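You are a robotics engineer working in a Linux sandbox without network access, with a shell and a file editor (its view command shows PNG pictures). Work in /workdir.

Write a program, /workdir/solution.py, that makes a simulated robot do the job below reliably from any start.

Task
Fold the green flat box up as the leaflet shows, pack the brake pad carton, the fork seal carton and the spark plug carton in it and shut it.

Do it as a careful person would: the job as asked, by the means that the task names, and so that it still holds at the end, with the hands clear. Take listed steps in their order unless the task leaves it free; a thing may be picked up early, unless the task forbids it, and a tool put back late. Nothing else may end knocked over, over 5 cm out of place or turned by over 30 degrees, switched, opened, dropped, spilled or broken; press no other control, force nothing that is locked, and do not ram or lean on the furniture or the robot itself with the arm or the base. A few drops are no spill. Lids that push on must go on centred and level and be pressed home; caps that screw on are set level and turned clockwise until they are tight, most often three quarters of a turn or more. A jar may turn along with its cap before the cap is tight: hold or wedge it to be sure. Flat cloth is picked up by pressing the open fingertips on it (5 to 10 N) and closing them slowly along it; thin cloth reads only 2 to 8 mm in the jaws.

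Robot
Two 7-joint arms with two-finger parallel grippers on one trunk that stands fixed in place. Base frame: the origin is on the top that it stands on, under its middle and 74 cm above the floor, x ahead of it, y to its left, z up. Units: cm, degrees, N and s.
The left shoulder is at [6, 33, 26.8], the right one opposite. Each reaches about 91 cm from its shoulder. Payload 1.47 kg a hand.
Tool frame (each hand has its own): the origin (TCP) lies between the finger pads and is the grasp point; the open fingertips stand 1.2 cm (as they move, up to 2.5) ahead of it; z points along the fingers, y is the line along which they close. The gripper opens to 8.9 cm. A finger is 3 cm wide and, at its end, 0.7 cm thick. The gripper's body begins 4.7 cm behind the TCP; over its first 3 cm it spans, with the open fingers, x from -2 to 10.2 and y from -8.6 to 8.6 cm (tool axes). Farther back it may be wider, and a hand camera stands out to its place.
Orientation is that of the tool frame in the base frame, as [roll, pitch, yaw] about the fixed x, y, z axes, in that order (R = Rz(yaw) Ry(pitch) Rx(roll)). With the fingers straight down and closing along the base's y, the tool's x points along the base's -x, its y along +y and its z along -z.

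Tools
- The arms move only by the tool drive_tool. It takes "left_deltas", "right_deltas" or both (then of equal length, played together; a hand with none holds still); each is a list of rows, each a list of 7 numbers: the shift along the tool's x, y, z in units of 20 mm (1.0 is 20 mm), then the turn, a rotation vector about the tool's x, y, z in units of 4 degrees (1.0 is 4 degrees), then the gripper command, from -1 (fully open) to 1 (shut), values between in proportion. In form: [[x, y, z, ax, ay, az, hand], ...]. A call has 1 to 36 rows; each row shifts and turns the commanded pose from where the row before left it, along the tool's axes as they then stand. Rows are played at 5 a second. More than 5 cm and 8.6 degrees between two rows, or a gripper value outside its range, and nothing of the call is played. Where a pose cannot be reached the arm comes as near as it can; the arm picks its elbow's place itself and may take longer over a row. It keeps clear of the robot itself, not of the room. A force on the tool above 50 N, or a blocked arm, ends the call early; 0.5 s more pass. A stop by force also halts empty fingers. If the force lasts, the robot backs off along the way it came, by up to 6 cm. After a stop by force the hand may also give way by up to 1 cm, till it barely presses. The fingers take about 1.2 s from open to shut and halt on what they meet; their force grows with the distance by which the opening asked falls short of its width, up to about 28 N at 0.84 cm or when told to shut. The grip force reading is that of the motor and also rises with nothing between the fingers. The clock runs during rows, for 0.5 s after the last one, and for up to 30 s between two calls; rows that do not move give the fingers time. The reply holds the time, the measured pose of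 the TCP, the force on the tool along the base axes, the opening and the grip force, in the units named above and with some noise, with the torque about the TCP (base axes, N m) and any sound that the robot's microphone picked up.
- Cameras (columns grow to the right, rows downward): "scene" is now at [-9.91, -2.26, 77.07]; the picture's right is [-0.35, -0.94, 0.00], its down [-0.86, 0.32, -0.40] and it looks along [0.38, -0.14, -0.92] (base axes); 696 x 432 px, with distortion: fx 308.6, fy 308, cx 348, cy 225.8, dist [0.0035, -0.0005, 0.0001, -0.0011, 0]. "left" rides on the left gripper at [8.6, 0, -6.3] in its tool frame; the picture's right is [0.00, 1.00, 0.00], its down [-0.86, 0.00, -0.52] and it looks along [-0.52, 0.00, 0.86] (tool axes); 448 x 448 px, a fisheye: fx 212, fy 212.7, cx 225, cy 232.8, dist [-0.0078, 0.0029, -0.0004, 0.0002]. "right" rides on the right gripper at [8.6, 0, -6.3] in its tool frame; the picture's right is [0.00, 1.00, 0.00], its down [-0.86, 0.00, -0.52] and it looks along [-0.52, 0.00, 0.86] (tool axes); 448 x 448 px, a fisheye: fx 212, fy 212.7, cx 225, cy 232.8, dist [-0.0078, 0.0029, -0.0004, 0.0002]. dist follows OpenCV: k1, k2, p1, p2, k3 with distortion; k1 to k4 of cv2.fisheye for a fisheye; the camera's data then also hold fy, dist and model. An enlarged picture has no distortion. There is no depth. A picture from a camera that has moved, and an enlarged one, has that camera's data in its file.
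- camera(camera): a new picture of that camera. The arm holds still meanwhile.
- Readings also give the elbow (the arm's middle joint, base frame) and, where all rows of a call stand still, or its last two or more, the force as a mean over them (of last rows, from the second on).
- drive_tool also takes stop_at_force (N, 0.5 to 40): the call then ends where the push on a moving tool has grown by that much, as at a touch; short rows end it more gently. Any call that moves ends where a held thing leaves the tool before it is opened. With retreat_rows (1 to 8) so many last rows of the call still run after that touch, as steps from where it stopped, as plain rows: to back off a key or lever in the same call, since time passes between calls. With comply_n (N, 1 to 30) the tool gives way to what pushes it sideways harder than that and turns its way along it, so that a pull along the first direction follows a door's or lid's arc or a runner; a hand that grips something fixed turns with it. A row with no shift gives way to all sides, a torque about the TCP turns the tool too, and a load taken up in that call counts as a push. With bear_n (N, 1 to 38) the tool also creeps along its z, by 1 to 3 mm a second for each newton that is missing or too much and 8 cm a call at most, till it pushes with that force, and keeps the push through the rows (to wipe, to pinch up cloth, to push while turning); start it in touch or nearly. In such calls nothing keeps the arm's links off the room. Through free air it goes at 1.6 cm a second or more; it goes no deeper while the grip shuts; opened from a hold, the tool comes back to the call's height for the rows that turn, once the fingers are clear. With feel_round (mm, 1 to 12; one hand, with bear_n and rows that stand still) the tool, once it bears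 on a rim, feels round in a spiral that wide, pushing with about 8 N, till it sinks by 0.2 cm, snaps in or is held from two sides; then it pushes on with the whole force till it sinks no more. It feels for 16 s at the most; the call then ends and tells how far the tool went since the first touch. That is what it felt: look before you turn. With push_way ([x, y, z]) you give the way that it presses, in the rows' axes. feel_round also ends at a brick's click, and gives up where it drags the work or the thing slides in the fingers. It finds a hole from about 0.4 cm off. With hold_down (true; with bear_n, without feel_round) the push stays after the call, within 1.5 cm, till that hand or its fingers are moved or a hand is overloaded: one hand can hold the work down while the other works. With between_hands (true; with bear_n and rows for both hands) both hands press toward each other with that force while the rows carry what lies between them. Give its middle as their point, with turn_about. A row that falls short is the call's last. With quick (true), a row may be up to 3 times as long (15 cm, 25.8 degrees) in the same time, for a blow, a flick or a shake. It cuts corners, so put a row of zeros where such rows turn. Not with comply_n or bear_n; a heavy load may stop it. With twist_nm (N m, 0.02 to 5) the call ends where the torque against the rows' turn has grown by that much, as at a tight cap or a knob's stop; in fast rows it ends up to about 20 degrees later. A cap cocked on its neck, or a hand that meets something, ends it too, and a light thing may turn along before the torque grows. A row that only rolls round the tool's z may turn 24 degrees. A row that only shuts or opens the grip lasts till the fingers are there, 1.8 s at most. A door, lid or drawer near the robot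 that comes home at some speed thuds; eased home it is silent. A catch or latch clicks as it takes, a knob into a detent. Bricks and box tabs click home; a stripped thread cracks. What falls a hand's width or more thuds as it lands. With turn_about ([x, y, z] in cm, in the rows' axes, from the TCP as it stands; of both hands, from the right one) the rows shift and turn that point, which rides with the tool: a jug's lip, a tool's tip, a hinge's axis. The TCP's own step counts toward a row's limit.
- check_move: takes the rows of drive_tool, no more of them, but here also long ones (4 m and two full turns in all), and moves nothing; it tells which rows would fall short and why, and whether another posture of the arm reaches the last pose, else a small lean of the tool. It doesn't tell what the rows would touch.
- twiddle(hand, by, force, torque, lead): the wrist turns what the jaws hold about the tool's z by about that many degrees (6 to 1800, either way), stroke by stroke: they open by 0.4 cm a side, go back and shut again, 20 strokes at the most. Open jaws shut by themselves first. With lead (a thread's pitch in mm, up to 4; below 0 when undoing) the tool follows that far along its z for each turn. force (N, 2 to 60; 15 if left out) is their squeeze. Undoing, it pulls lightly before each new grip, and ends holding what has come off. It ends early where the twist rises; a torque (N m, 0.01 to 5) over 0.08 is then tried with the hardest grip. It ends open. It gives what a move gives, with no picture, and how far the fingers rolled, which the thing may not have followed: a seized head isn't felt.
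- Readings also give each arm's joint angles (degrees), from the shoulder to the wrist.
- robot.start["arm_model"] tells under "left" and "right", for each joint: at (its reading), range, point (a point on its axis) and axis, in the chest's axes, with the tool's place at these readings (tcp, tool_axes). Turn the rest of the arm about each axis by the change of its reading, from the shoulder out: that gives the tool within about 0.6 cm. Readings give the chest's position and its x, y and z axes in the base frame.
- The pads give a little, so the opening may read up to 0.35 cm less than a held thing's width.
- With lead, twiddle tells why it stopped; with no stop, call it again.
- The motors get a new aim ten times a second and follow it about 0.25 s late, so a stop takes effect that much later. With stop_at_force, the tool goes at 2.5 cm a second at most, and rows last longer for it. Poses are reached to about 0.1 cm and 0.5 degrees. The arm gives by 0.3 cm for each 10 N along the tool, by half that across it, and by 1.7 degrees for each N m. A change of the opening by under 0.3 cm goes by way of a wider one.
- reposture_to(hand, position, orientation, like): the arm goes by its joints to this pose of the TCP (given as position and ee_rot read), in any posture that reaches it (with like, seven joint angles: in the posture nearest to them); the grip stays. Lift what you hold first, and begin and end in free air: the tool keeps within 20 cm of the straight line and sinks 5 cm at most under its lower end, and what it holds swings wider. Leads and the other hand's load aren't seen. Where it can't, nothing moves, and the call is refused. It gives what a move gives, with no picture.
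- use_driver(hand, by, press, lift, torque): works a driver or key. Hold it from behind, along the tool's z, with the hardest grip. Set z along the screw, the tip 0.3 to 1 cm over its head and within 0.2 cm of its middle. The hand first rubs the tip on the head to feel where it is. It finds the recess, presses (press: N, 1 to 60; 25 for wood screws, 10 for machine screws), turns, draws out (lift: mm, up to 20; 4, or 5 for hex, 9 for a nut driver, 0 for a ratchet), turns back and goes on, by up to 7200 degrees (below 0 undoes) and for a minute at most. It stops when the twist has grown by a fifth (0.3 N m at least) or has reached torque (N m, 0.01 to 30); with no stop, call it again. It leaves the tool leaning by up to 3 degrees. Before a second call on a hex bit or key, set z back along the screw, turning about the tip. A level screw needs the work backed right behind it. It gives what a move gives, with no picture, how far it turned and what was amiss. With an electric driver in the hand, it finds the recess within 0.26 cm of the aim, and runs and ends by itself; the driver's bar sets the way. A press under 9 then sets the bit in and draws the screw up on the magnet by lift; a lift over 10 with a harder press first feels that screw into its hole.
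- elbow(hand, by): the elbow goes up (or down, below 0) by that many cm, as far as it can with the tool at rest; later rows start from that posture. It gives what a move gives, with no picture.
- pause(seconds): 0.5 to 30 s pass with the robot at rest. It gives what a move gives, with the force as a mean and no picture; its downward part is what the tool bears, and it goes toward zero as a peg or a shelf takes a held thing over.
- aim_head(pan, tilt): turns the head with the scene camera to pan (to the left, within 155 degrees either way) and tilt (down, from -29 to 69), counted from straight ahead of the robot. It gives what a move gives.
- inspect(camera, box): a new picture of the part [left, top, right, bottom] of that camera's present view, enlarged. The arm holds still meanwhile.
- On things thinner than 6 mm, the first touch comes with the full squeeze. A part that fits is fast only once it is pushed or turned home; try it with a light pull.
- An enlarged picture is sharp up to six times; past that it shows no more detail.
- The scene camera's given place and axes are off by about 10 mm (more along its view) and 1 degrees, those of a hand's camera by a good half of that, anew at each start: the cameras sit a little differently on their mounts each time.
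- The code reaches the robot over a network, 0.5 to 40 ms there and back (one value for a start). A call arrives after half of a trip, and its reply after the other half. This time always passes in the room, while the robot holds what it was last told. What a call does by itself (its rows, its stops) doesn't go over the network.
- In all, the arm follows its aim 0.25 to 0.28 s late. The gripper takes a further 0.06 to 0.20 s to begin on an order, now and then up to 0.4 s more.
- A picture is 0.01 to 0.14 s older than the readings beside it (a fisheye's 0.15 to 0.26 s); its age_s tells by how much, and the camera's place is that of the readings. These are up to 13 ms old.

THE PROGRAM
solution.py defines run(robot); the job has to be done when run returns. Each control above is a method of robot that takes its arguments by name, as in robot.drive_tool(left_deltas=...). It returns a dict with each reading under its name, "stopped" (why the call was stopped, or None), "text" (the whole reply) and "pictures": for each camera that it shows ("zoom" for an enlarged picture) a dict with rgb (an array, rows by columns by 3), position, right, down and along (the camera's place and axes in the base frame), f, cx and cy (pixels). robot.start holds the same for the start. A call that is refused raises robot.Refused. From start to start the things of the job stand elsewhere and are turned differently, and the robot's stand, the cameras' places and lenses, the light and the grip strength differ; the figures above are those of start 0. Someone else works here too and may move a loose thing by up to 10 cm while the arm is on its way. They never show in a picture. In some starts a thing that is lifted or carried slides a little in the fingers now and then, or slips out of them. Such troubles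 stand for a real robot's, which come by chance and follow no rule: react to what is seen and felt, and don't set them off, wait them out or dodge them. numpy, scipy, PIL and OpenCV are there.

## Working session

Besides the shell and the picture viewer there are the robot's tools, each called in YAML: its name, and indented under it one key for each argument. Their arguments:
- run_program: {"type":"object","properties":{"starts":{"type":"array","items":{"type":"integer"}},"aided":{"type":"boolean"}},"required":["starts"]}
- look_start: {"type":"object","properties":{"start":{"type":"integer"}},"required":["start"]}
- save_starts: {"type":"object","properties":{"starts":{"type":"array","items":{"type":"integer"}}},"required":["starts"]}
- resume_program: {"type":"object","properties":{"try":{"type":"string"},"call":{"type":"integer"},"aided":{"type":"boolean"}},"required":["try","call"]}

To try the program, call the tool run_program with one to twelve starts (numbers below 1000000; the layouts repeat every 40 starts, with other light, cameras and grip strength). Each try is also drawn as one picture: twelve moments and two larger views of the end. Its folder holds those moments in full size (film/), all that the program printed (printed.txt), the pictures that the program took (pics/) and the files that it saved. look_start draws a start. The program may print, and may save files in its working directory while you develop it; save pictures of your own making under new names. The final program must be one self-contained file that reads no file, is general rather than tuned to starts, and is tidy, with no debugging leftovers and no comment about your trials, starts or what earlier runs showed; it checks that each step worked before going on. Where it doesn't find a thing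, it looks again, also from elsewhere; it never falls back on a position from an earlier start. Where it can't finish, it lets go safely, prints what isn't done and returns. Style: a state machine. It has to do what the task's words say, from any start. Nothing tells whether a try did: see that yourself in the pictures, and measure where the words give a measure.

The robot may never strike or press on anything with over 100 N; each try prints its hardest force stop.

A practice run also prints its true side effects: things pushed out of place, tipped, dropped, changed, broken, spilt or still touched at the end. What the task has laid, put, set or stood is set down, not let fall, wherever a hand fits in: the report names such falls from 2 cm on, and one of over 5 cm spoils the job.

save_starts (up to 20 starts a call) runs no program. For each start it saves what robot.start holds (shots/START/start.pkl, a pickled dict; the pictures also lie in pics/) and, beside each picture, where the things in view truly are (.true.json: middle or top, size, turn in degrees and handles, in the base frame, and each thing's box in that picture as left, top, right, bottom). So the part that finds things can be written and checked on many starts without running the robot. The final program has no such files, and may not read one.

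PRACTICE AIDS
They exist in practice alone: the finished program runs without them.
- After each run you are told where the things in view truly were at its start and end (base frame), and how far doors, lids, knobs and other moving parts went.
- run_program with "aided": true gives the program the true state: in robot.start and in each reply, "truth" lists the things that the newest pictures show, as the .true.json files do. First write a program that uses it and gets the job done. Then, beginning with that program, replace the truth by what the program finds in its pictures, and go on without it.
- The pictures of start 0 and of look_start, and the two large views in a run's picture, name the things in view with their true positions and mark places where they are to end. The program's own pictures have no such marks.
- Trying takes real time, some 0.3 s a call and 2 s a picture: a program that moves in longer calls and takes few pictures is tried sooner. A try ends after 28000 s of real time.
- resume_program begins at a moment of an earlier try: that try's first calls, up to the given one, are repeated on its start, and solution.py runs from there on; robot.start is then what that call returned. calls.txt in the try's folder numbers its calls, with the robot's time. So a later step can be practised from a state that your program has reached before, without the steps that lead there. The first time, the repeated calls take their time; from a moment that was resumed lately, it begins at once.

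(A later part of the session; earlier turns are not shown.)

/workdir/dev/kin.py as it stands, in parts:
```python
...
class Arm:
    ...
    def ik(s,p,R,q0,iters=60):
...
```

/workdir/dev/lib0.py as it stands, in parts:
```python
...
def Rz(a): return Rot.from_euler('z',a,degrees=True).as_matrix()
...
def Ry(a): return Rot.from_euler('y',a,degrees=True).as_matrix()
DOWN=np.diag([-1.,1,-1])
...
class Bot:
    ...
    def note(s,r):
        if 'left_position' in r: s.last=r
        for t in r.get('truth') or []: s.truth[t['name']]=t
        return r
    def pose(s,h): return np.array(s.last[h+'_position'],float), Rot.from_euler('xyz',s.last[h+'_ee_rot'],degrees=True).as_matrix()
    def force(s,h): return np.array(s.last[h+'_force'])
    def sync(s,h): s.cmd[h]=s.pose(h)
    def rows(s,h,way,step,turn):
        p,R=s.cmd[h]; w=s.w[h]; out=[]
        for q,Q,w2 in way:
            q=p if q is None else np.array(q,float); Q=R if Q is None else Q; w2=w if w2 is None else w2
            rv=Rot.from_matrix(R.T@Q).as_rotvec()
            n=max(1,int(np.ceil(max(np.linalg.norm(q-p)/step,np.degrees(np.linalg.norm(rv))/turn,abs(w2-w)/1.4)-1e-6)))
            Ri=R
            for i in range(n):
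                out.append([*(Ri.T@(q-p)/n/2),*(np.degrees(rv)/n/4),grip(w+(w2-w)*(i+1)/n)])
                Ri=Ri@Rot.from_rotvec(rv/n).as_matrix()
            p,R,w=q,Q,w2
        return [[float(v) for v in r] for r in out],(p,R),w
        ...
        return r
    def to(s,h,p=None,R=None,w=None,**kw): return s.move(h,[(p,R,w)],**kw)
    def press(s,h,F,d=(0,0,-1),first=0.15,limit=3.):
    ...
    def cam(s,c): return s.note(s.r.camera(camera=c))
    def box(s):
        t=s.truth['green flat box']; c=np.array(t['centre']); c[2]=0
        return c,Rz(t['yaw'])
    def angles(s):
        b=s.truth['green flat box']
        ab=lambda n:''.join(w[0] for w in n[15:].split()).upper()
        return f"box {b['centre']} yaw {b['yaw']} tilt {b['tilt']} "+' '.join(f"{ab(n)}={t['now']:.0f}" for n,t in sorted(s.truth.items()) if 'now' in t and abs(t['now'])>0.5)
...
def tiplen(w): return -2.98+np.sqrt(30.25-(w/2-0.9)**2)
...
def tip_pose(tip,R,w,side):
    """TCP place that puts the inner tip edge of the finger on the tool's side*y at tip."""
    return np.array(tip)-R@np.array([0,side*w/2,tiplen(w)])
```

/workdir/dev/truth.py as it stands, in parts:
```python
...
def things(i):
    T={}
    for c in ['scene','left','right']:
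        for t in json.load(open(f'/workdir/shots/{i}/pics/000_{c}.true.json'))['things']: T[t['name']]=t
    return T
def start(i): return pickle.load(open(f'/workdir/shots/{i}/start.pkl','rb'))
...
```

run_program:
  starts: [31]
  aided: true

```text
start 31: the program ran to its end; ended at 118 s after 56 calls; force stops 0; side effects: order box front is still touched; picture: runs/025_start31/film.png
truly, at the start (base frame, cm): green flat box middle [30.4, 18.9, 0.2], turned 92.0 degrees; brake pad carton middle [18.0, -13.8, 1.1], turned 179.0 degrees; green flat box inside top [30.2, 18.9, 0.3], turned 92.0 degrees; fork seal carton middle [0.4, -9.8, 1.0], turned -66.0 degrees; spark plug carton middle [31.1, -3.7, 1.2], turned 71.0 degrees; green flat box front wall middle [41.0, 19.3, 0.2], turned to -0.0 degrees (shut 90.0, open 0.0); green flat box right front ear middle [40.6, 31.4, 0.2], turned to -0.0 degrees (shut 90.0, open 0.0); green flat box wall top middle [43.7, 19.4, 0.2], turned to -0.0 degrees (shut 90.0, open 0.0); green flat box left front ear middle [41.6, 7.3, 0.2], turned to -0.0 degrees (shut 90.0, open 0.0); green flat box inner wall middle [46.4, 19.5, 0.2], turned to -0.0 degrees (shut 90.0, open 0.0); green flat box right side middle [29.9, 30.9, 0.2], turned to 0.0 degrees (shut 90.0, open 0.0); green flat box left side middle [30.9, 6.8, 0.2], turned to 0.0 degrees (shut 90.0, open 0.0); green flat box back wall middle [19.8, 18.4, 0.2], turned to -0.0 degrees (shut 90.0, open 0.0); green flat box right back ear middle [19.4, 30.5, 0.2], turned to 0.0 degrees (shut 90.0, open 0.0); green flat box left back ear middle [20.4, 6.4, 0.2], turned to 0.0 degrees (shut 90.0, open 0.0); green flat box lid middle [9.8, 18.0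, 0.2], turned to 0.0 degrees (shut 90.0, open 0.0)
truly, at the end (base frame, cm): green flat box middle [30.1, 18.4, 0.2], turned 98.0 degrees; brake pad carton middle [18.0, -13.8, 1.1], turned 179.0 degrees; green flat box inside top [29.9, 18.4, 0.3], turned 98.0 degrees; fork seal carton middle [0.4, -9.8, 1.0], turned -66.0 degrees; spark plug carton middle [31.1, -3.7, 1.2], turned 71.0 degrees; green flat box left front ear middle [42.4, 8.0, 0.2], turned to 0.4 degrees (shut 90.0, open 0.0); green flat box front wall middle [40.5, 19.9, 0.1], turned to 0.2 degrees (shut 90.0, open 0.0); green flat box wall top middle [43.1, 20.2, 0.4], turned to 56.2 degrees (shut 90.0, open 0.0); green flat box inner wall middle [44.5, 20.4, 2.7], turned to 1.4 degrees (shut 90.0, open 0.0); green flat box left side middle [31.7, 6.5, 0.2], turned to 0.1 degrees (shut 90.0, open 0.0); green flat box right front ear middle [39.0, 31.8, 0.2], turned to 0.3 degrees (shut 90.0, open 0.0); green flat box right side middle [28.4, 30.4, 0.2], turned to -0.0 degrees (shut 90.0, open 0.0); green flat box left back ear middle [21.3, 5.0, 0.2], turned to -0.0 degrees (shut 90.0, open 0.0); green flat box back wall middle [19.6, 16.9, 0.2], turned to -0.6 degrees (shut 90.0, open 0.0); green flat box right back ear middle [18.0, 28.9, 0.3], turned to -0.0 degrees (shut 90.0, open 0.0); green flat box left lid wing middle [10.9, 4.6, 0.2], turned to -0.0 degrees (shut 90.0, open 0.0)
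truly, parts that move: green flat box front wall turns from 90 (shut) to 0 (open) degrees: -0 at the start, -0 to 0.3 on the way, 0.2 at the end; green flat box right front ear turns from 90 (shut) to 0 (open) degrees: -0 at the start, -0 to 0.3 on the way, 0.3 at the end; green flat box wall top turns from 90 (shut) to 0 (open) degrees: -0 at the start, -0 to 99.6 on the way, 56.2 at the end; green flat box left front ear turns from 90 (shut) to 0 (open) degrees: -0 at the start, -0 to 0.4 on the way, 0.4 at the end; green flat box inner wall turns from 90 (shut) to 0 (open) degrees: -0 at the start, -0 to 13.9 on the way, 1.4 at the end; green flat box right side turns from 90 (shut) to 0 (open) degrees: 0 at the start, 0 to 0 on the way, -0 at the end; green flat box left side turns from 90 (shut) to 0 (open) degrees: 0 at the start, 0 to 0.1 on the way, 0.1 at the end; green flat box back wall turns from 90 (shut) to 0 (open) degrees: -0 at the start, -0.6 to -0 on the way, -0.6 at the end
[67.2, 11.5, -61.0, 124.4, 13.1, 50.9, -88.9]
under F [-2.71 -0.9 ] 31.8 tip [-17.12  -2.38] ilt 0 IW=3 WT=3 
z -1.5 F [-7.89 -5.3 ] 32.5 tip [-17.01  -1.53] ilt 0 IW=7 WT=8 
z -0.5 F [-11.11  -8.3 ] 31.8 tip [-17.    -0.63] ilt 0 IW=11 WT=13 
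z 0.5 F [-0.8 -3.1] 30.7 tip [-16.63   0.46] ilt 0 IW=14 WT=21 
   back F [-4.92  2.2 ] 30.8 tip [-17.02  -1.64] ilt 0 IW=4 WT=10 
a 30 F [-1.46 -4.2 ] 32.3 tip [-16.22   1.05] ilt 0 IW=13 WT=30 
      back F [-6.95  4.  ] 31.0 tip [-17.02  -1.57] ilt 0 IW=2 WT=12 
a 50 F [-2.43 -3.1 ] 30.6 tip [-15.47   1.83] ilt 0 IW=12 WT=46 
      back F [-6.63  4.9 ] 30.2 tip [-17.    -1.66] ilt 0 IW=1 WT=21 
a 70 F [-2.2 -3.3] 30.2 tip [-14.58   2.49] ilt 0 IW=11 WT=62 
      back F [-5.15  2.9 ] 29.2 tip [-17.02  -1.73] ilt 0 BW=-1 IW=1 WT=30 
a 90 F [-4.02 -1.6 ] 30.0 tip [-13.69   2.58] ilt 0 BW=-1 IW=10 WT=76 
      back F [-6.19  3.1 ] 29.3 tip [-17.02  -1.72] ilt 0 BW=-1 IW=1 WT=38 
a 110 F [-4.08  2.2 ] 30.3 tip [-12.7    2.61] ilt 0 BW=-1 IW=8 WT=96 
      back F [-4.67  3.2 ] 29.4 tip [-17.01  -1.78] ilt 0 BW=-1 IW=1 WT=49 
   10s F [-5.71  3.4 ] 29.0 tip [-17.01  -1.79] ilt 0 IW=1 WT=49 
a 130 F [-11.31  10.  ] 29.3 tip [-12.69   2.44] ilt 0 IW=7 WT=98 
      back F [-5.03  3.6 ] 29.1 tip [-17.41  -1.73] ilt 0 IW=1 WT=54 
a 150 F [-11.87  11.3 ] 29.1 tip [-12.84   1.75] ilt 0 BW=-1 IW=4 WT=100 
      back F [-5.6  3.2] 29.1 tip [-18.25  -1.8 ] ilt 0 BW=-1 IW=1 WT=56 
   20s F [-5.45  2.8 ] 30.0 tip [-18.15  -1.82] ilt 0 BW=-1 IW=1 WT=56
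```

```bash
cd /workdir; python - <<'EOF'
import sys; sys.path.insert(0,'/workdir/dev')
from kin import *; from truth import start,things; from lib0 import *
for i in range(40):
    T=things(i); 
    if 'green flat box' not in T: print(i,'not seen'); continue
    b=T['green flat box']; c=np.array(b['centre']); B=Rz(b['yaw'])
    L=c+B@[-14.5,5,0]; R=c+B@[14.5,5,0]
    d=lambda p,y:round(float(np.hypot(p[0]-6,p[1]-y)))
    print(i,c[:2],b['yaw'],'left edge',d(L,33),d(L,-33),'right edge',d(R,33),d(R,-33),[ (n[:5],T[n]['centre'][:2]) for n in T if 'carton' in n or 'leaflet' in n])
EOF
```

```text
0 [ 25.7 -28. ] -58.0 left edge 49 26 right edge 77 32 [('brake', [20.3, -5.2]), ('fork ', [21.6, 7.3]), ('spark', [7.7, -10.0]), ('box l', [56.0, 2.9])]
1 [ 52.5 -57.3] -24.0 left edge 87 38 right edge 111 67 [('brake', [35.6, -43.3]), ('fork ', [44.1, -28.9]), ('spark', [50.2, -21.5]), ('box l', [79.1, -23.4])]
2 [ 36.9 -56.5] -44.0 left edge 80 26 right edge 106 54 [('brake', [29.1, -39.1]), ('fork ', [57.0, -22.5]), ('spark', [44.6, -22.6])]
3 [ 52.4 -65.6] -40.0 left edge 94 43 right edge 121 72 [('brake', [37.0, -27.9]), ('fork ', [49.3, -27.8]), ('spark', [34.3, -40.5])]
4 [ 49.4 -62.2] -25.0 left edge 91 37 right edge 113 66 [('brake', [35.1, -41.0]), ('fork ', [60.3, -22.2]), ('spark', [44.6, -22.6])]
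5 [ 45.9 -55.3] -52.0 left edge 82 36 right edge 110 61 [('brake', [33.1, -26.3]), ('fork ', [30.4, -38.4]), ('spark', [43.9, -29.6]), ('box l', [67.5, -11.3])]
6 [ 44.  -57.6] -75.0 left edge 85 40 right edge 113 60 [('brake', [42.0, -27.0]), ('fork ', [35.2, -35.2]), ('spark', [55.0, -25.0])]
7 [29.7 40.5] 124.0 left edge 29 65 right edge 20 84 [('brake', [34.6, 10.1]), ('fork ', [13.0, 8.7]), ('spark', [23.5, 3.4])]
8 [ 45.3 -57.2] -42.0 left edge 83 34 right edge 110 61 [('brake', [38.1, -23.2]), ('fork ', [49.4, -25.4]), ('spark', [31.3, -40.5]), ('box l', [75.3, -17.6])]
9 [25.5 42.3] 58.0 left edge 8 66 right edge 33 93 [('brake', [32.8, 13.6]), ('fork ', [4.8, 11.7]), ('spark', [24.2, 0.7])]
10 [ 50.4 -55.3] -46.0 left edge 84 39 right edge 112 65 [('brake', [36.7, -26.9]), ('fork ', [28.6, -36.6]), ('spark', [43.0, -16.4]), ('box l', [77.2, -18.3])]
11 [ 32.  -32.4] -69.0 left edge 56 30 right edge 85 38 [('brake', [21.6, -6.3]), ('fork ', [9.3, -11.4]), ('spark', [20.8, 11.3]), ('box l', [56.0, 2.9])]
12 [64.2 49.3] 6.0 left edge 48 96 right edge 76 114 [('brake', [39.4, 27.8]), ('fork ', [43.5, 44.0]), ('spark', [53.8, 24.9]), ('box l', [33.1, 76.9])]
13 [ 41.8 -56.7] -38.0 left edge 82 30 right edge 107 58 [('brake', [50.0, -16.6]), ('fork ', [32.3, -34.7]), ('spark', [39.5, -26.9])]
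14 [ 43.2 -56.9] -66.0 left edge 83 37 right edge 112 59 [('brake', [39.1, -31.8]), ('fork ', [33.7, -38.7]), ('spark', [42.1, -12.0]), ('box l', [67.7, -12.9])]
15 [31.9 23.1] 68.0 left edge 27 47 right edge 27 76 [('brake', [31.6, 2.6]), ('fork ', [10.9, 4.9]), ('spark', [25.5, -10.6])]
16 [31.8 18.5] 62.0 left edge 29 44 right edge 28 72 [('brake', [25.7, -7.5]), ('fork ', [9.4, 2.2]), ('spark', [11.0, -6.0])]
17 [ 42.4 -57. ] -21.0 left edge 84 28 right edge 104 57 [('brake', [33.2, -24.4]), ('fork ', [48.7, -16.4]), ('spark', [38.7, -17.2])]
18 [ 50.4 -62.7] -22.0 left edge 92 38 right edge 113 67 [('brake', [52.9, -26.0]), ('fork ', [62.0, -27.8]), ('spark', [37.3, -38.6])]
19 [27.8 25.1] 102.0 left edge 31 47 right edge 15 73 [('brake', [12.2, 3.3]), ('fork ', [22.2, -2.0]), ('spark', [34.9, -6.7])]
20 [ 49.  -57.3] -18.0 left edge 87 34 right edge 107 63 [('brake', [38.7, -23.0]), ('fork ', [48.4, -16.6]), ('spark', [28.7, -37.1])]
21 [ 51.4 -63.1] -53.0 left edge 91 44 right edge 120 70 [('brake', [42.5, -28.8]), ('fork ', [53.9, -30.8]), ('spark', [37.4, -40.2])]
22 [ 47.9 -52.3] -83.0 left edge 84 45 right edge 110 59 [('brake', [36.7, -27.1]), ('fork ', [49.8, -21.9]), ('spark', [27.8, -37.4])]
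23 [ 29.4 -33.4] -34.0 left edge 56 18 right edge 80 38 [('brake', [25.3, 3.2]), ('fork ', [8.9, -15.7]), ('spark', [12.0, -7.8]), ('box l', [55.4, 0.6])]
24 [23.8 20.1] 87.0 left edge 30 41 right edge 14 69 [('brake', [10.7, -8.8]), ('fork ', [21.2, -13.0]), ('spark', [29.7, -1.4])]
25 [ 29.5 -30.9] -70.0 left edge 54 29 right edge 83 35 [('brake', [11.2, 1.2]), ('fork ', [22.4, 0.8]), ('spark', [22.4, -13.6]), ('box l', [55.1, 2.7])]
26 [ 52.4 -60.1] -60.0 left edge 89 45 right edge 118 69 [('brake', [39.6, -30.6]), ('fork ', [32.1, -40.9]), ('spark', [55.9, -21.4]), ('box l', [78.5, -20.7])]
27 [23.7 24.1] 66.0 left edge 21 46 right edge 20 75 [('brake', [5.6, -10.6]), ('fork ', [11.6, 4.8]), ('spark', [21.5, -8.3])]
28 [ 40.9 -57.1] -51.0 left edge 81 31 right edge 109 58 [('brake', [33.7, -19.4]), ('fork ', [40.5, -12.6]), ('spark', [44.0, -25.7])]
29 [ 50.4 -57.2] -50.0 left edge 85 40 right edge 114 66 [('brake', [41.1, -32.9]), ('fork ', [34.2, -43.1]), ('spark', [52.3, -22.5])]
30 [ 44.6 -52.4] -60.0 left edge 79 36 right edge 108 58 [('brake', [33.1, -27.4]), ('fork ', [49.5, -17.3]), ('spark', [48.2, -29.0])]
31 [30.4 18.9] 92.0 left edge 35 42 right edge 19 69 [('brake', [18.0, -13.8]), ('fork ', [0.4, -9.8]), ('spark', [31.1, -3.7])]
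32 [ 47.4 -57.6] -47.0 left edge 84 37 right edge 112 63 [('brake', [32.2, -32.0]), ('fork ', [51.5, -19.1]), ('spark', [41.0, -22.7]), ('box l', [76.6, -19.8])]
33 [ 48.3 -64.9] -75.0 left edge 93 46 right edge 122 68 [('brake', [49.5, -15.5]), ('fork ', [36.7, -31.5]), ('spark', [36.5, -46.3])]
34 [ 49.9 -58.8] -51.0 left edge 87 40 right edge 115 66 [('brake', [51.5, -32.6]), ('fork ', [40.8, -27.3]), ('spark', [31.8, -48.9])]
35 [ 51.4 -56.4] -53.0 left edge 85 42 right edge 114 66 [('brake', [34.3, -27.5]), ('fork ', [44.4, -23.9]), ('spark', [30.5, -36.7])]
36 [31.5 25.6] 71.0 left edge 25 49 right edge 27 78 [('brake', [28.7, -0.3]), ('fork ', [13.3, 4.9]), ('spark', [16.0, -7.2])]
37 [ 52.3 -63.8] -35.0 left edge 92 42 right edge 118 70 [('brake', [41.3, -44.0]), ('fork ', [50.5, -17.8]), ('spark', [43.3, -31.6])]
38 [ 39.3 -53.9] -52.0 left edge 78 29 right edge 106 55 [('brake', [38.7, -26.8]), ('fork ', [53.9, -21.6]), ('spark', [25.8, -36.7])]
39 [ 46.7 -55.5] -20.0 left edge 84 32 right edge 105 60 [('brake', [36.7, -17.8]), ('fork ', [49.9, -13.0]), ('spark', [30.4, -36.3])]
```

```bash
cd /workdir; python - <<'EOF'
s=open('dev/lib0.py').read()
s=s.replace("    def to(s,h,","""    def move2(s,wl,wr,step=3.,turn=7.,**kw):
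        rows={'left':[],'right':[]}; keep=dict(s.cmd)
        for a,b in zip(wl,wr):
            n=max(len(s.rows(h,[x],step,turn)[0]) for h,x in(('left',a),('right',b)))
            for h,x in(('left',a),('right',b)):
                r,s.cmd[h],s.w[h]=s.rows(h,[x],step,turn,n); rows[h]+=r
        for i in range(0,len(rows['left']),36):
            r=s.note(s.r.drive_tool(left_deltas=rows['left'][i:i+36],right_deltas=rows['right'][i:i+36],**kw))
            if r['stopped']:
                print('  STOP',r['stopped'][:200]); s.sync('left'); s.sync('right'); break
        return r
    def to(s,h,""")
s=s.replace("def rows(s,h,way,step,turn):","def rows(s,h,way,step,turn,least=1):").replace("n=max(1,int(","n=max(least,int(")
open('dev/lib0.py','w').write(s)
EOF
cat > dev/e4.py <<'EOF'
def run(robot):
    b=Bot(robot); c,B=b.box()
    W=lambda x,y,z: c+B@np.array([x,y,z])
    def err(tag):
        b.note(robot.pause(seconds=0.5))
        c,B=b.box(); o=''
        for h in('left','right'):
            p,R=b.pose(h); o+=f" {h[0]} F{(B.T@b.force(h))[[0,2]].round(1)} {(B.T@(p+R@[0,0,2.43]-c))[[0,2]]}"
            assert np.linalg.norm(p-b.cmd[h][0])<2.5,(h,b.last[h+'_joint angles'])
        print(tag,o,b.angles()[4:], b.last.get('sound') or '')
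    def P(s,lean,x,z,y=6):
        R=B@Ry(s*lean)@Rz(90)@DOWN   # camera to -Y
        R=R@Rz(180)
        return W(s*x,y,z)-R@[0,0,2.43]+0.55*(B@Ry(s*lean)@[s,0,0]),R,0
    def both(L,**kw): b.move2([P(-1,*a) for a in L],[P(1,*a) for a in L],**kw)
    b.move2([([35,5,30],Rz(90)@DOWN,None)],[([42,-45,30],Rz(90)@DOWN,None)])
    b.to('right',*P(1,0,12,30)[:2]); b.cam('right')
    both([(0,15.5,10)]); b.cam('left'); print(b.last['left_joint angles'],b.last['right_joint angles'])
    both([(0,15.5,0.5)]); err('near'); both([(0,15.5,0.0)]); err('down')
    both([(0,14.4,0.0)],step=0.5); err('touch')
    both([(0,13.9,0.0)],step=0.5); err('squeeze')
    def arc(a,sq=0.55): a=np.radians(a); return 0,9.65+4.8*np.cos(a)-sq*np.cos(a)**2,4.7*np.sin(a)
    for a in (5,10,15,22,30,40,50,60):
        both([arc(a)],step=0.5); err(f'arc {a}')
    if b.truth['green flat box left side']['now']<20: return
    def A(a,r=3.6):
        l=min(40,max(10,a-60)); a=np.radians(a); return l,9.65+r*np.cos(a)+0.15*np.sin(a),0.15+r*np.sin(a)-0.15*np.cos(a)
    for a in (75,90,105,120,135,150,165):
        both([A(a-7),A(a)],step=1); err(f'a {a}')
        if max(np.linalg.norm(b.force(h)) for h in('left','right'))>15: break
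        if a in (90,120):
            both([A(a-30),A(a-50),A(a-70)],step=1); err('   back'); both([A(a-50),A(a-30),A(a-15)],step=1)
    both([A(x) for x in range(a,20,-15)],step=1); err('   back')
    b.note(robot.pause(seconds=20)); err('   20s'); b.cam('left'); b.cam('scene')
EOF
cat dev/lib0.py dev/e4.py > solution.py
python - <<'EOF'
import sys; sys.path.insert(0,'/workdir/dev')
from kin import *; from truth import start,things; from lib0 import *
S=start(11); c=np.array([32,-32.4,0]); B=Rz(-69)
W=lambda x,y,z: c+B@np.array([x,y,z])
def P(s,lean,x,z,y=6):
        R=B@Ry(s*lean)@Rz(90)@DOWN   # camera to -Y
        R=R@Rz(180)
        return W(s*x,y,z)-R@[0,0,2.43]+0.55*(B@Ry(s*lean)@[s,0,0]),R
for h,s,p0 in(('left',-1,[35,5,30]),('right',1,[42,-45,30])):
  a=Arm(S,h); q=a.at.copy(); print(q,S[h+'_position'])
  for p,R in [(np.array(p0),Rz(90)@DOWN),P(s,0,12,30),P(s,0,15,0),P(s,40,7,3)]:
    q,e=a.ik(p,R,q); print(q,round(e,2),R[:,0])
EOF
```

```text
[  28.3    10.95   13.78   97.4    -2.72   71.98 -137.31] [46.26, -1.7, 26.68]
[ 28.54 -15.15  13.65 120.33   3.68  74.45 -49.27] 0.01 [-0. -1.  0.]
[ 41.94  24.19  28.28  72.02 -11.21  86.46  89.78] 0.01 [0.93 0.36 0.  ]
[ 40.85  34.65  22.8  108.15 -19.6   41.04  95.96] 0.0 [0.93 0.36 0.  ]
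[ 57.65  35.11  -1.21 123.46 -25.64 -19.78 105.24] 0.01 [0.93 0.36 0.  ]
[-55.46 -30.87  31.92 129.59  16.11  77.8  149.17] [39.67, -42.18, 29.58]
[-40.02 -20.49  18.32 124.41   6.53  75.21  65.54] 0.0 [-0. -1.  0.]
[-21.4  -20.95   6.14 121.81   2.23  79.04 -37.09] 0.0 [0.93 0.36 0.  ]
[-23.2    9.28   5.34 145.73  -2.03  25.04 -37.1 ] 0.0 [0.93 0.36 0.  ]
[-37.07  19.54  12.43 128.99  25.42  64.52 -63.06] 0.0 [ 0.93  0.36 -0.  ]
```

run_program:
  starts: [11]
  aided: true

```text
start 11: the program ran to its end; ended at 34 s after 29 calls; force stops 0; side effects: none; picture: runs/026_start11/film.png
truly, at the start (base frame, cm): green flat box middle [32.0, -32.4, 0.2], turned -69.0 degrees; brake pad carton middle [21.6, -6.3, 1.1], turned -16.0 degrees; green flat box inside top [32.1, -32.4, 0.3], turned -69.0 degrees; fork seal carton middle [9.3, -11.4, 1.0], turned -138.0 degrees; spark plug carton middle [20.8, 11.3, 1.2], turned 39.0 degrees; box leaflet middle [56.0, 2.9, 13.3], turned -45.0 degrees; green flat box left lid wing middle [47.5, -14.6, 0.2], turned to 0.0 degrees (shut 90.0, open 0.0); green flat box right side middle [36.3, -43.7, 0.2], turned to 0.0 degrees (shut 90.0, open 0.0); green flat box right back ear middle [46.1, -39.9, 0.2], turned to 0.0 degrees (shut 90.0, open 0.0); green flat box left back ear middle [37.4, -17.4, 0.2], turned to 0.0 degrees (shut 90.0, open 0.0); green flat box back wall middle [41.8, -28.6, 0.2], turned to -0.0 degrees (shut 90.0, open 0.0); green flat box right front ear middle [26.3, -47.6, 0.2], turned to -0.0 degrees (shut 90.0, open 0.0); green flat box right lid wing middle [55.5, -35.2, 0.2], turned to 0.0 degrees (shut 90.0, open 0.0); green flat box front wall middle [22.1,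 -36.3, 0.2], turned to -0.0 degrees (shut 90.0, open 0.0); green flat box lid middle [51.2, -25.0, 0.2], turned to 0.0 degrees (shut 90.0, open 0.0); green flat box lid flap middle [60.2, -21.6, 0.2], turned to 0.0 degrees (shut 90.0, open 0.0)
truly, at the end (base frame, cm): green flat box middle [31.7, -31.9, 0.2], turned -69.0 degrees; brake pad carton middle [21.6, -6.3, 1.1], turned -16.0 degrees; green flat box inside top [31.8, -31.9, 0.3], turned -69.0 degrees; fork seal carton middle [9.3, -11.4, 1.0], turned -138.0 degrees; spark plug carton middle [20.8, 11.3, 1.2], turned 39.0 degrees; green flat box right back ear middle [45.7, -39.5, 0.2], turned to -0.0 degrees (shut 90.0, open 0.0); green flat box left back ear middle [37.3, -16.9, 0.2], turned to 0.1 degrees (shut 90.0, open 0.0); green flat box left side middle [27.4, -20.6, 0.2], turned to 1.1 degrees (shut 90.0, open 0.0); green flat box right side middle [35.9, -43.2, 0.2], turned to 1.0 degrees (shut 90.0, open 0.0); green flat box back wall middle [41.6, -28.2, 0.2], turned to -0.2 degrees (shut 90.0, open 0.0); green flat box right lid wing middle [55.2, -34.9, 0.2], turned to -0.0 degrees (shut 90.0, open 0.0); green flat box left lid wing middle [47.4, -14.2, 0.2], turned to 0.1 degrees (shut 90.0, open 0.0); green flat box left front ear middle [17.4, -24.4, 0.2], turned to 0.1 degrees (shut 90.0, open 0.0); green flat box right front ear middle [25.8, -47.0, 0.2], turned to -0.0 degrees (shut 90.0, open 0.0); green flat box lid middle [51.0, -24.7, 0.2], turned to 0.2 degrees (shut 90.0, open 0.0); green flat box front wall middle [21.8, -35.6, 0.2], turned to -0.0 degrees (shut 90.0, open 0.0)
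truly, parts that move: green flat box left lid wing turns from 90 (shut) to 0 (open) degrees: 0 at the start, 0 to 0.1 on the way, 0.1 at the end; green flat box right side turns from 90 (shut) to 0 (open) degrees: 0 at the start, 0 to 1.1 on the way, 1 at the end; green flat box right back ear turns from 90 (shut) to 0 (open) degrees: 0 at the start, 0 to 0 on the way, -0 at the end; green flat box left back ear turns from 90 (shut) to 0 (open) degrees: 0 at the start, 0 to 0.1 on the way, 0.1 at the end; green flat box back wall turns from 90 (shut) to 0 (open) degrees: -0 at the start, -0.8 to -0 on the way, -0.2 at the end; green flat box right front ear turns from 90 (shut) to 0 (open) degrees: -0 at the start, -0 to -0 on the way, -0 at the end; green flat box right lid wing turns from 90 (shut) to 0 (open) degrees: 0 at the start, 0 to 0 on the way, -0 at the end; green flat box front wall turns from 90 (shut) to 0 (open) degrees: -0 at the start, -0 to -0 on the way, -0 at the end
[41.1, 22.6, 23.0, 107.1, -10.7, 52.4, 90.2] [-21.7, -5.5, 3.4, 141.7, 0.4, 43.8, -39.6]
near  l F[ 0.5 -0.3] [-16.09   0.56] r F[-0.5 -0.3] [16.1   0.44] [32.0, -32.4, 0.2] yaw -69.0 tilt 0  
down  l F[0.5 0.3] [-16.04   0.01] r F[0.4 2.9] [16.14  0.01] [32.0, -32.4, 0.2] yaw -69.0 tilt 0  
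touch  l F[-3.2  0.8] [-15.05   0.01] r F[3.6 2.6] [15.08  0.02] [32.0, -32.4, 0.2] yaw -69.0 tilt 0  
squeeze  l F[-11.1   5.2] [-15.03   0.01] r F[11.  -0.4] [14.91  0.02] [32.0, -32.5, 0.2] yaw -69.0 tilt 0  
arc 5  l F[-9.8 -0.1] [-15.03   0.02] r F[ 9.4 -0.4] [14.92  0.42] [32.0, -32.4, 0.3] yaw -69.0 tilt 1 RS=1 
arc 10  l F[0.1 0.1] [-13.82   0.84] r F[-0.1  0.1] [14.99  0.78] [31.7, -31.9, 0.2] yaw -69.0 tilt 0 LS=1 RS=1 
arc 15  l F[0.6 0.7] [-13.72   1.24] r F[-0.1 -0.3] [14.91  1.13] [31.7, -31.9, 0.2] yaw -69.0 tilt 0 LS=1 RS=1 
arc 22  l F[-1.   0.2] [-13.61   1.78] r F[-0.8  0.1] [14.78  1.68] [31.7, -31.9, 0.2] yaw -69.0 tilt 0 LS=1 RS=1 
arc 30  l F[0.  0.4] [-13.38   2.36] r F[-0.1  0.4] [14.52  2.3 ] [31.7, -31.9, 0.2] yaw -69.0 tilt 0 LS=1 RS=1 
arc 40  l F[-0.2 -0.5] [-12.97   3.04] r F[-0.3  0.2] [14.17  2.94] [31.7, -31.9, 0.2] yaw -69.0 tilt 0 LS=1 RS=1 
arc 50  l F[ 0.6 -0.8] [-12.53   3.56] r F[-0.1 -0.3] [13.6   3.53] [31.7, -31.9, 0.2] yaw -69.0 tilt 0 LS=1 RS=1 
arc 60  l F[-0.1 -0.1] [-11.93   4.1 ] r F[-0.  -0.4] [13.11  4.  ] [31.7, -31.9, 0.2] yaw -69.0 tilt 0 LS=1 RS=1
```

```bash
cd /workdir; python - <<'EOF'
s=open('dev/e4.py').read()
a=s.index("    both([(0,15.5,10)])"); z=s.index("    if b.truth['green flat box left side']['now']<20")
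s=s[:a]+'''    def Q(s,lean,x,z,y=6,w=7):
        R=B@Ry(s*lean)@Rz(-90)@DOWN
        return tip_pose(W(s*x,y,z),R,w,s),R,w
    def pads(L,**kw): b.move2([Q(-1,*a) for a in L],[Q(1,*a) for a in L],**kw)
    pads([(6,15.2,10)]); b.cam('left'); print(b.last['left_joint angles'],b.last['right_joint angles'])
    pads([(6,15.2,0.5)]); err('near'); pads([(6,15.2,0.0)]); err('down')
    pads([(6,13.6,0.05)],step=0.5); err('squeeze')
    def arc(a,sq=0.95): a=np.radians(a); return 6+np.degrees(a)*0.5,9.65+4.8*np.cos(a)-sq*max(0.3,np.cos(a*2)**2),0.05+4.7*np.sin(a)
    for a in (8,16,24,32,40,50,60):
        pads([arc(a)],step=0.4); err(f'arc {a}')
        if a>10 and b.truth['green flat box left side']['now']<3: return
    pads([(25,16,2.5),(25,16,6)],step=1); err('free')
    both([(10,16,6),(10,15,0.5),(10,13.5,1.5)]); err('again')
'''+s[z:]
s=s.replace("(B.T@(p+R@[0,0,2.43]-c))","(B.T@(p+R@[0,(1 if h=='right' else -1)*b.last[h+'_gripper_width']/2,tiplen(b.last[h+'_gripper_width'])]-c))")
open('dev/e4.py','w').write(s)
EOF
cat dev/lib0.py dev/e4.py > solution.py; python -c "
import sys; sys.path.insert(0,'dev')
from lib0 import *
print(Rz(-90)@DOWN)"
```

```text
[[-0.  1.  0.]
 [ 1.  0.  0.]
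 [ 0.  0. -1.]]
```

run_program:
  starts: [11]
  aided: true

```text
start 11: the program ran to its end; ended at 22 s after 15 calls; force stops 0; side effects: none; picture: runs/027_start11/film.png
truly, at the start (base frame, cm): green flat box middle [32.0, -32.4, 0.2], turned -69.0 degrees; brake pad carton middle [21.6, -6.3, 1.1], turned -16.0 degrees; green flat box inside top [32.1, -32.4, 0.3], turned -69.0 degrees; fork seal carton middle [9.3, -11.4, 1.0], turned -138.0 degrees; spark plug carton middle [20.8, 11.3, 1.2], turned 39.0 degrees; box leaflet middle [56.0, 2.9, 13.3], turned -45.0 degrees; green flat box left lid wing middle [47.5, -14.6, 0.2], turned to 0.0 degrees (shut 90.0, open 0.0); green flat box right side middle [36.3, -43.7, 0.2], turned to 0.0 degrees (shut 90.0, open 0.0); green flat box right back ear middle [46.1, -39.9, 0.2], turned to 0.0 degrees (shut 90.0, open 0.0); green flat box left back ear middle [37.4, -17.4, 0.2], turned to 0.0 degrees (shut 90.0, open 0.0); green flat box back wall middle [41.8, -28.6, 0.2], turned to -0.0 degrees (shut 90.0, open 0.0); green flat box right front ear middle [26.3, -47.6, 0.2], turned to -0.0 degrees (shut 90.0, open 0.0); green flat box right lid wing middle [55.5, -35.2, 0.2], turned to 0.0 degrees (shut 90.0, open 0.0); green flat box front wall middle [22.1, -36.3, 0.2], turned to -0.0 degrees (shut 90.0, open 0.0); green flat box lid middle [51.2, -25.0, 0.2], turned to 0.0 degrees (shut 90.0, open 0.0); green flat box lid flap middle [60.2, -21.6, 0.2], turned to 0.0 degrees (shut 90.0, open 0.0)
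truly, at the end (base frame, cm): green flat box middle [31.7, -31.7, 0.2], turned -69.0 degrees; brake pad carton middle [21.6, -6.3, 1.1], turned -16.0 degrees; green flat box inside top [31.8, -31.7, 0.3], turned -69.0 degrees; fork seal carton middle [9.3, -11.4, 1.0], turned -138.0 degrees; spark plug carton middle [20.8, 11.3, 1.2], turned 39.0 degrees; green flat box right back ear middle [45.8, -39.3, 0.2], turned to 0.1 degrees (shut 90.0, open 0.0); green flat box left back ear middle [37.2, -16.7, 0.2], turned to 0.1 degrees (shut 90.0, open 0.0); green flat box right side middle [36.0, -43.0, 0.2], turned to -0.0 degrees (shut 90.0, open 0.0); green flat box left side middle [27.4, -20.5, 0.2], turned to -0.0 degrees (shut 90.0, open 0.0); green flat box back wall middle [41.6, -28.0, 0.2], turned to 0.0 degrees (shut 90.0, open 0.0); green flat box right lid wing middle [55.2, -34.6, 0.2], turned to 0.0 degrees (shut 90.0, open 0.0); green flat box left lid wing middle [47.3, -14.0, 0.2], turned to 0.1 degrees (shut 90.0, open 0.0); green flat box right front ear middle [25.9, -46.8, 0.2], turned to 0.0 degrees (shut 90.0, open 0.0); green flat box left front ear middle [17.4, -24.3, 0.2], turned to 0.0 degrees (shut 90.0, open 0.0); green flat box lid middle [51.0, -24.4, 0.2], turned to -0.0 degrees (shut 90.0, open 0.0); green flat box front wall middle [21.8, -35.5, 0.2], turned to -0.0 degrees (shut 90.0, open 0.0)
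truly, parts that move: green flat box left lid wing turns from 90 (shut) to 0 (open) degrees: 0 at the start, 0 to 0.1 on the way, 0.1 at the end; green flat box right side turns from 90 (shut) to 0 (open) degrees: 0 at the start, 0 to 0 on the way, -0 at the end; green flat box right back ear turns from 90 (shut) to 0 (open) degrees: 0 at the start, 0 to 0.1 on the way, 0.1 at the end; green flat box left back ear turns from 90 (shut) to 0 (open) degrees: 0 at the start, 0 to 0.1 on the way, 0.1 at the end; green flat box back wall turns from 90 (shut) to 0 (open) degrees: -0 at the start, -0 to -0 on the way, 0 at the end; green flat box right front ear turns from 90 (shut) to 0 (open) degrees: -0 at the start, -0 to -0 on the way, 0 at the end; green flat box right lid wing turns from 90 (shut) to 0 (open) degrees: 0 at the start, 0 to 0 on the way, 0 at the end; green flat box front wall turns from 90 (shut) to 0 (open) degrees: -0 at the start, -0 to -0 on the way, -0 at the end
[45.3, 26.0, 19.1, 103.5, -10.5, 46.3, 90.0] [-19.4, -7.3, 3.8, 143.2, 7.2, 48.1, -41.8]
near  l F[ 0.6 -0.3] [-15.33   0.61] r F[-1.   0.2] [15.16  0.45] [32.0, -32.4, 0.2] yaw -69.0 tilt 0  
down  l F[-0.3  0.3] [-15.29   0.06] r F[-0.4  1.2] [15.18  0.06] [32.0, -32.4, 0.2] yaw -69.0 tilt 0  
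squeeze  l F[-2.3  2.6] [-13.2    0.31] r F[4.1 0.7] [14.37  0.1 ] [31.8, -31.9, 0.2] yaw -69.0 tilt 0  
arc 8  l F[0.  0.6] [-12.84   0.81] r F[-0.2  0.8] [14.29  0.68] [31.7, -31.7, 0.2] yaw -69.0 tilt 0  
arc 16  l F[ 0.3 -0.4] [-12.92   1.41] r F[ 0.4 -0.3] [14.25  1.31] [31.7, -31.7, 0.2] yaw -69.0 tilt 0
```

```bash
cd /workdir; python - <<'EOF'
s=open('dev/e4.py').read()
s=s.replace("pads([(6,15.2,0.0)]); err('down')","pads([(6,15.2,-0.2)]); err('down')").replace("pads([(6,13.6,0.05)],step=0.5); err('squeeze')","pads([(6,14.2,-0.2)],step=0.3); err('touch'); pads([(6,13.4,-0.15)],step=0.3); err('squeeze')")
s=s.replace("for a in (8,16,24,32,40,50,60):","for a in (5,10,16,24,32,40,50,60):").replace("0.05+4.7*np.sin(a)","4.7*np.sin(a)")
open('dev/e4.py','w').write(s)
EOF
cat dev/lib0.py dev/e4.py > solution.py
```

```text
(no output)
```

run_program:
  starts: [11]
  aided: true

```text
start 11: the program ran to its end; ended at 26 s after 19 calls; force stops 0; side effects: order box right side is still touched; order box left side is still touched; picture: runs/028_start11/film.png
truly, at the start (base frame, cm): green flat box middle [32.0, -32.4, 0.2], turned -69.0 degrees; brake pad carton middle [21.6, -6.3, 1.1], turned -16.0 degrees; green flat box inside top [32.1, -32.4, 0.3], turned -69.0 degrees; fork seal carton middle [9.3, -11.4, 1.0], turned -138.0 degrees; spark plug carton middle [20.8, 11.3, 1.2], turned 39.0 degrees; box leaflet middle [56.0, 2.9, 13.3], turned -45.0 degrees; green flat box left lid wing middle [47.5, -14.6, 0.2], turned to 0.0 degrees (shut 90.0, open 0.0); green flat box right side middle [36.3, -43.7, 0.2], turned to 0.0 degrees (shut 90.0, open 0.0); green flat box right back ear middle [46.1, -39.9, 0.2], turned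 to 0.0 degrees (shut 90.0, open 0.0); green flat box left back ear middle [37.4, -17.4, 0.2], turned to 0.0 degrees (shut 90.0, open 0.0); green flat box back wall middle [41.8, -28.6, 0.2], turned to -0.0 degrees (shut 90.0, open 0.0); green flat box right front ear middle [26.3, -47.6, 0.2], turned to -0.0 degrees (shut 90.0, open 0.0); green flat box right lid wing middle [55.5, -35.2, 0.2], turned to 0.0 degrees (shut 90.0, open 0.0); green flat box front wall middle [22.1, -36.3, 0.2], turned to -0.0 degrees (shut 90.0, open 0.0); green flat box lid middle [51.2, -25.0, 0.2], turned to 0.0 degrees (shut 90.0, open 0.0); green flat box lid flap middle [60.2, -21.6, 0.2], turned to 0.0 degrees (shut 90.0, open 0.0)
truly, at the end (base frame, cm): green flat box middle [31.9, -32.4, 1.2], turned -69.0 degrees; brake pad carton middle [21.6, -6.3, 1.1], turned -16.0 degrees; green flat box inside top [32.1, -32.3, 1.4], turned -69.0 degrees; fork seal carton middle [9.3, -11.4, 1.0], turned -138.0 degrees; spark plug carton middle [20.8, 11.3, 1.2], turned 39.0 degrees; green flat box left back ear middle [37.4, -17.3, 1.1], turned to 0.1 degrees (shut 90.0, open 0.0); green flat box right back ear middle [46.1, -39.8, 1.5], turned to -0.0 degrees (shut 90.0, open 0.0); green flat box left side middle [27.6, -21.1, 1.1], turned to 1.1 degrees (shut 90.0, open 0.0); green flat box right side middle [36.3, -43.6, 1.5], turned to 2.4 degrees (shut 90.0, open 0.0); green flat box back wall middle [41.8, -28.5, 1.2], turned to -1.4 degrees (shut 90.0, open 0.0); green flat box left lid wing middle [47.5, -14.5, 0.6], turned to 0.0 degrees (shut 90.0, open 0.0); green flat box right lid wing middle [55.5, -35.1, 1.0], turned to -0.0 degrees (shut 90.0, open 0.0); green flat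 box left front ear middle [17.6, -25.0, 1.1], turned to 0.0 degrees (shut 90.0, open 0.0); green flat box right front ear middle [26.3, -47.5, 1.5], turned to -0.0 degrees (shut 90.0, open 0.0); green flat box lid middle [51.2, -24.9, 0.8], turned to -0.5 degrees (shut 90.0, open 0.0); green flat box front wall middle [22.1, -36.2, 1.2], turned to -0.0 degrees (shut 90.0, open 0.0)
truly, parts that move: green flat box left lid wing turns from 90 (shut) to 0 (open) degrees: 0 at the start, 0 to 0 on the way, 0 at the end; green flat box right side turns from 90 (shut) to 0 (open) degrees: 0 at the start, 0 to 2.4 on the way, 2.4 at the end; green flat box right back ear turns from 90 (shut) to 0 (open) degrees: 0 at the start, 0 to 0 on the way, -0 at the end; green flat box left back ear turns from 90 (shut) to 0 (open) degrees: 0 at the start, 0 to 0.1 on the way, 0.1 at the end; green flat box back wall turns from 90 (shut) to 0 (open) degrees: -0 at the start, -1.4 to -0 on the way, -1.4 at the end; green flat box right front ear turns from 90 (shut) to 0 (open) degrees: -0 at the start, -0 to -0 on the way, -0 at the end; green flat box right lid wing turns from 90 (shut) to 0 (open) degrees: 0 at the start, 0 to 0 on the way, -0 at the end; green flat box front wall turns from 90 (shut) to 0 (open) degrees: -0 at the start, -0 to -0 on the way, -0 at the end
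[45.4, 26.1, 19.1, 103.1, -10.6, 46.8, 90.2] [-19.4, -7.5, 3.8, 143.5, 7.3, 47.8, -41.8]
near  l F[ 1.1 -0.3] [-15.35   0.61] r F[ 0.2 -0.8] [15.2   0.53] [32.0, -32.4, 0.2] yaw -69.0 tilt 0  
down  l F[0.5 3.2] [-15.25   0.04] r F[0.2 3.5] [15.31  0.  ] [32.0, -32.4, 0.2] yaw -69.0 tilt 0  
touch  l F[-1.5  3.4] [-14.4    0.06] r F[2.1 3.7] [14.42  0.06] [32.0, -32.4, 0.2] yaw -69.0 tilt 0  
squeeze  l F[-15.9   7.9] [-14.34   0.03] r F[14.1 -0.3] [14.39  0.1 ] [31.9, -32.4, 0.2] yaw -69.0 tilt 0  
arc 5  l F[-10.5  -0.3] [-14.32   0.09] r F[11.2  0. ] [14.37  0.68] [31.9, -32.3, 0.4] yaw -69.0 tilt 1 RS=2 
arc 10  l F[-10.4   0.4] [-14.37   0.44] r F[10.8  0.3] [14.34  1.1 ] [31.9, -32.4, 0.7] yaw -69.0 tilt 1 BW=-1 LS=1 RS=2 
arc 16  l F[-10.  -2.] [-14.4    0.96] r F[9.5 0.8] [14.29  1.55] [31.9, -32.4, 1.2] yaw -69.0 tilt 1 BW=-1 LS=1 RS=2
```

```bash
cd /workdir; python - <<'EOF'
s=open('dev/e4.py').read()
s=s.replace("    for a in (5,10,16,24,32,40,50,60):","""    pads([(6,13.4,1.3)],step=0.4); err('lift')
    for x in (13.1,12.8,12.5,12.2):
        pads([(6,x,1.5)],step=0.3); err(f'x {x}')
        if b.truth['green flat box left side']['now']>12: break
    for a in (24,32,40,50,60):""")
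open('dev/e4.py','w').write(s)
EOF
cat dev/lib0.py dev/e4.py > solution.py
```

```text
(no output)
```

run_program:
  starts: [11]
  aided: true

```text
start 11: the program ran to its end; ended at 34 s after 25 calls; force stops 0; side effects: none; picture: runs/029_start11/film.png
truly, at the start (base frame, cm): green flat box middle [32.0, -32.4, 0.2], turned -69.0 degrees; brake pad carton middle [21.6, -6.3, 1.1], turned -16.0 degrees; green flat box inside top [32.1, -32.4, 0.3], turned -69.0 degrees; fork seal carton middle [9.3, -11.4, 1.0], turned -138.0 degrees; spark plug carton middle [20.8, 11.3, 1.2], turned 39.0 degrees; box leaflet middle [56.0, 2.9, 13.3], turned -45.0 degrees; green flat box left lid wing middle [47.5, -14.6, 0.2], turned to 0.0 degrees (shut 90.0, open 0.0); green flat box right side middle [36.3, -43.7, 0.2], turned to 0.0 degrees (shut 90.0, open 0.0); green flat box right back ear middle [46.1, -39.9, 0.2], turned to 0.0 degrees (shut 90.0, open 0.0); green flat box left back ear middle [37.4, -17.4, 0.2], turned to 0.0 degrees (shut 90.0, open 0.0); green flat box back wall middle [41.8, -28.6, 0.2], turned to -0.0 degrees (shut 90.0, open 0.0); green flat box right front ear middle [26.3, -47.6, 0.2], turned to -0.0 degrees (shut 90.0, open 0.0); green flat box right lid wing middle [55.5, -35.2, 0.2], turned to 0.0 degrees (shut 90.0, open 0.0); green flat box front wall middle [22.1, -36.3, 0.2], turned to -0.0 degrees (shut 90.0, open 0.0); green flat box lid middle [51.2, -25.0, 0.2], turned to 0.0 degrees (shut 90.0, open 0.0); green flat box lid flap middle [60.2, -21.6, 0.2], turned to 0.0 degrees (shut 90.0, open 0.0)
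truly, at the end (base frame, cm): green flat box middle [32.3, -33.3, 0.2], turned -69.0 degrees; brake pad carton middle [21.6, -6.3, 1.1], turned -16.0 degrees; green flat box inside top [32.5, -33.2, 0.3], turned -69.0 degrees; fork seal carton middle [9.3, -11.4, 1.0], turned -138.0 degrees; spark plug carton middle [20.8, 11.3, 1.2], turned 39.0 degrees; green flat box right back ear middle [46.4, -40.8, 0.5], turned to -0.0 degrees (shut 90.0, open 0.0); green flat box left back ear middle [37.9, -18.3, 0.2], turned to 0.0 degrees (shut 90.0, open 0.0); green flat box left side middle [28.1, -22.0, 0.2], turned to 0.5 degrees (shut 90.0, open 0.0); green flat box right side middle [36.6, -44.5, 0.5], turned to 8.9 degrees (shut 90.0, open 0.0); green flat box back wall middle [42.2, -29.5, 0.2], turned to -0.1 degrees (shut 90.0, open 0.0); green flat box right lid wing middle [55.8, -36.2, 0.2], turned to 0.4 degrees (shut 90.0, open 0.0); green flat box left lid wing middle [48.0, -15.5, 0.2], turned to 0.4 degrees (shut 90.0, open 0.0); green flat box left front ear middle [18.0, -25.8, 0.2], turned to -0.1 degrees (shut 90.0, open 0.0); green flat box right front ear middle [26.5, -48.3, 0.5], turned to -0.0 degrees (shut 90.0, open 0.0); green flat box lid middle [51.6, -26.0, 0.2], turned to 0.2 degrees (shut 90.0, open 0.0); green flat box front wall middle [22.4, -37.0, 0.2], turned to -0.0 degrees (shut 90.0, open 0.0)
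truly, parts that move: green flat box left lid wing turns from 90 (shut) to 0 (open) degrees: 0 at the start, 0 to 0.4 on the way, 0.4 at the end; green flat box right side turns from 90 (shut) to 0 (open) degrees: 0 at the start, 0 to 26.2 on the way, 8.9 at the end; green flat box right back ear turns from 90 (shut) to 0 (open) degrees: 0 at the start, 0 to 0 on the way, -0 at the end; green flat box left back ear turns from 90 (shut) to 0 (open) degrees: 0 at the start, 0 to 0.1 on the way, 0 at the end; green flat box back wall turns from 90 (shut) to 0 (open) degrees: -0 at the start, -1.8 to 0.1 on the way, -0.1 at the end; green flat box right front ear turns from 90 (shut) to 0 (open) degrees: -0 at the start, -0 to -0 on the way, -0 at the end; green flat box right lid wing turns from 90 (shut) to 0 (open) degrees: 0 at the start, 0 to 0.4 on the way, 0.4 at the end; green flat box front wall turns from 90 (shut) to 0 (open) degrees: -0 at the start, -0 to 0.1 on the way, -0 at the end
[45.2, 26.0, 19.1, 103.4, -10.4, 46.3, 90.0] [-19.4, -7.7, 3.8, 143.6, 7.3, 47.8, -41.6]
near  l F[ 0.1 -0.8] [-15.29   0.58] r F[0.  0.3] [15.2   0.49] [32.0, -32.4, 0.2] yaw -69.0 tilt 0  
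down  l F[-0.2  2.6] [-15.19   0.05] r F[-0.1  3. ] [15.33  0.03] [32.0, -32.4, 0.2] yaw -69.0 tilt 0  
touch  l F[-3.3  4.8] [-14.46   0.05] r F[2.3 3.4] [14.35  0.05] [32.0, -32.5, 0.2] yaw -69.0 tilt 0  
squeeze  l F[-15.4   8.9] [-14.43   0.03] r F[15.1  0.9] [14.31  0.15] [32.0, -32.5, 0.2] yaw -69.0 tilt 0 RS=1 
lift  l F[-13.9  -0.7] [-14.35   0.91] r F[13.5  0.9] [14.32  1.67] [32.0, -32.3, 1.1] yaw -69.0 tilt 1 BW=-1 LS=3 RS=3 
x 13.1  l F[-16.5  -0.5] [-14.32   0.95] r F[17.6 -0.1] [14.17  1.9 ] [32.0, -32.4, 0.5] yaw -69.0 tilt 1 LS=11 RS=13 
x 12.8  l F[-19.3   0.9] [-14.24   1.07] r F[17.3  4.1] [13.85  2.18] [32.1, -32.5, 0.2] yaw -69.0 tilt 0 LS=12 RS=26 
arc 24  l F[-7.7 -0.7] [-14.3    1.64] r F[7.2 0.4] [14.04  2.12] [32.0, -32.5, 0.8] yaw -69.0 tilt 1 BW=-1 LS=8 RS=21 
arc 32  l F[-9.9 -0.1] [-14.28   2.22] r F[ 9.4 -0.1] [14.01  2.71] [32.0, -32.5, 1.3] yaw -69.0 tilt 1 BW=-2 LS=7 L=-1 RS=22 
arc 40  l F[0.8 0.6] [-14.01   3.06] r F[0.3 0.1] [12.05  3.06] [32.3, -33.3, 0.2] yaw -69.0 tilt 0 RS=9
```

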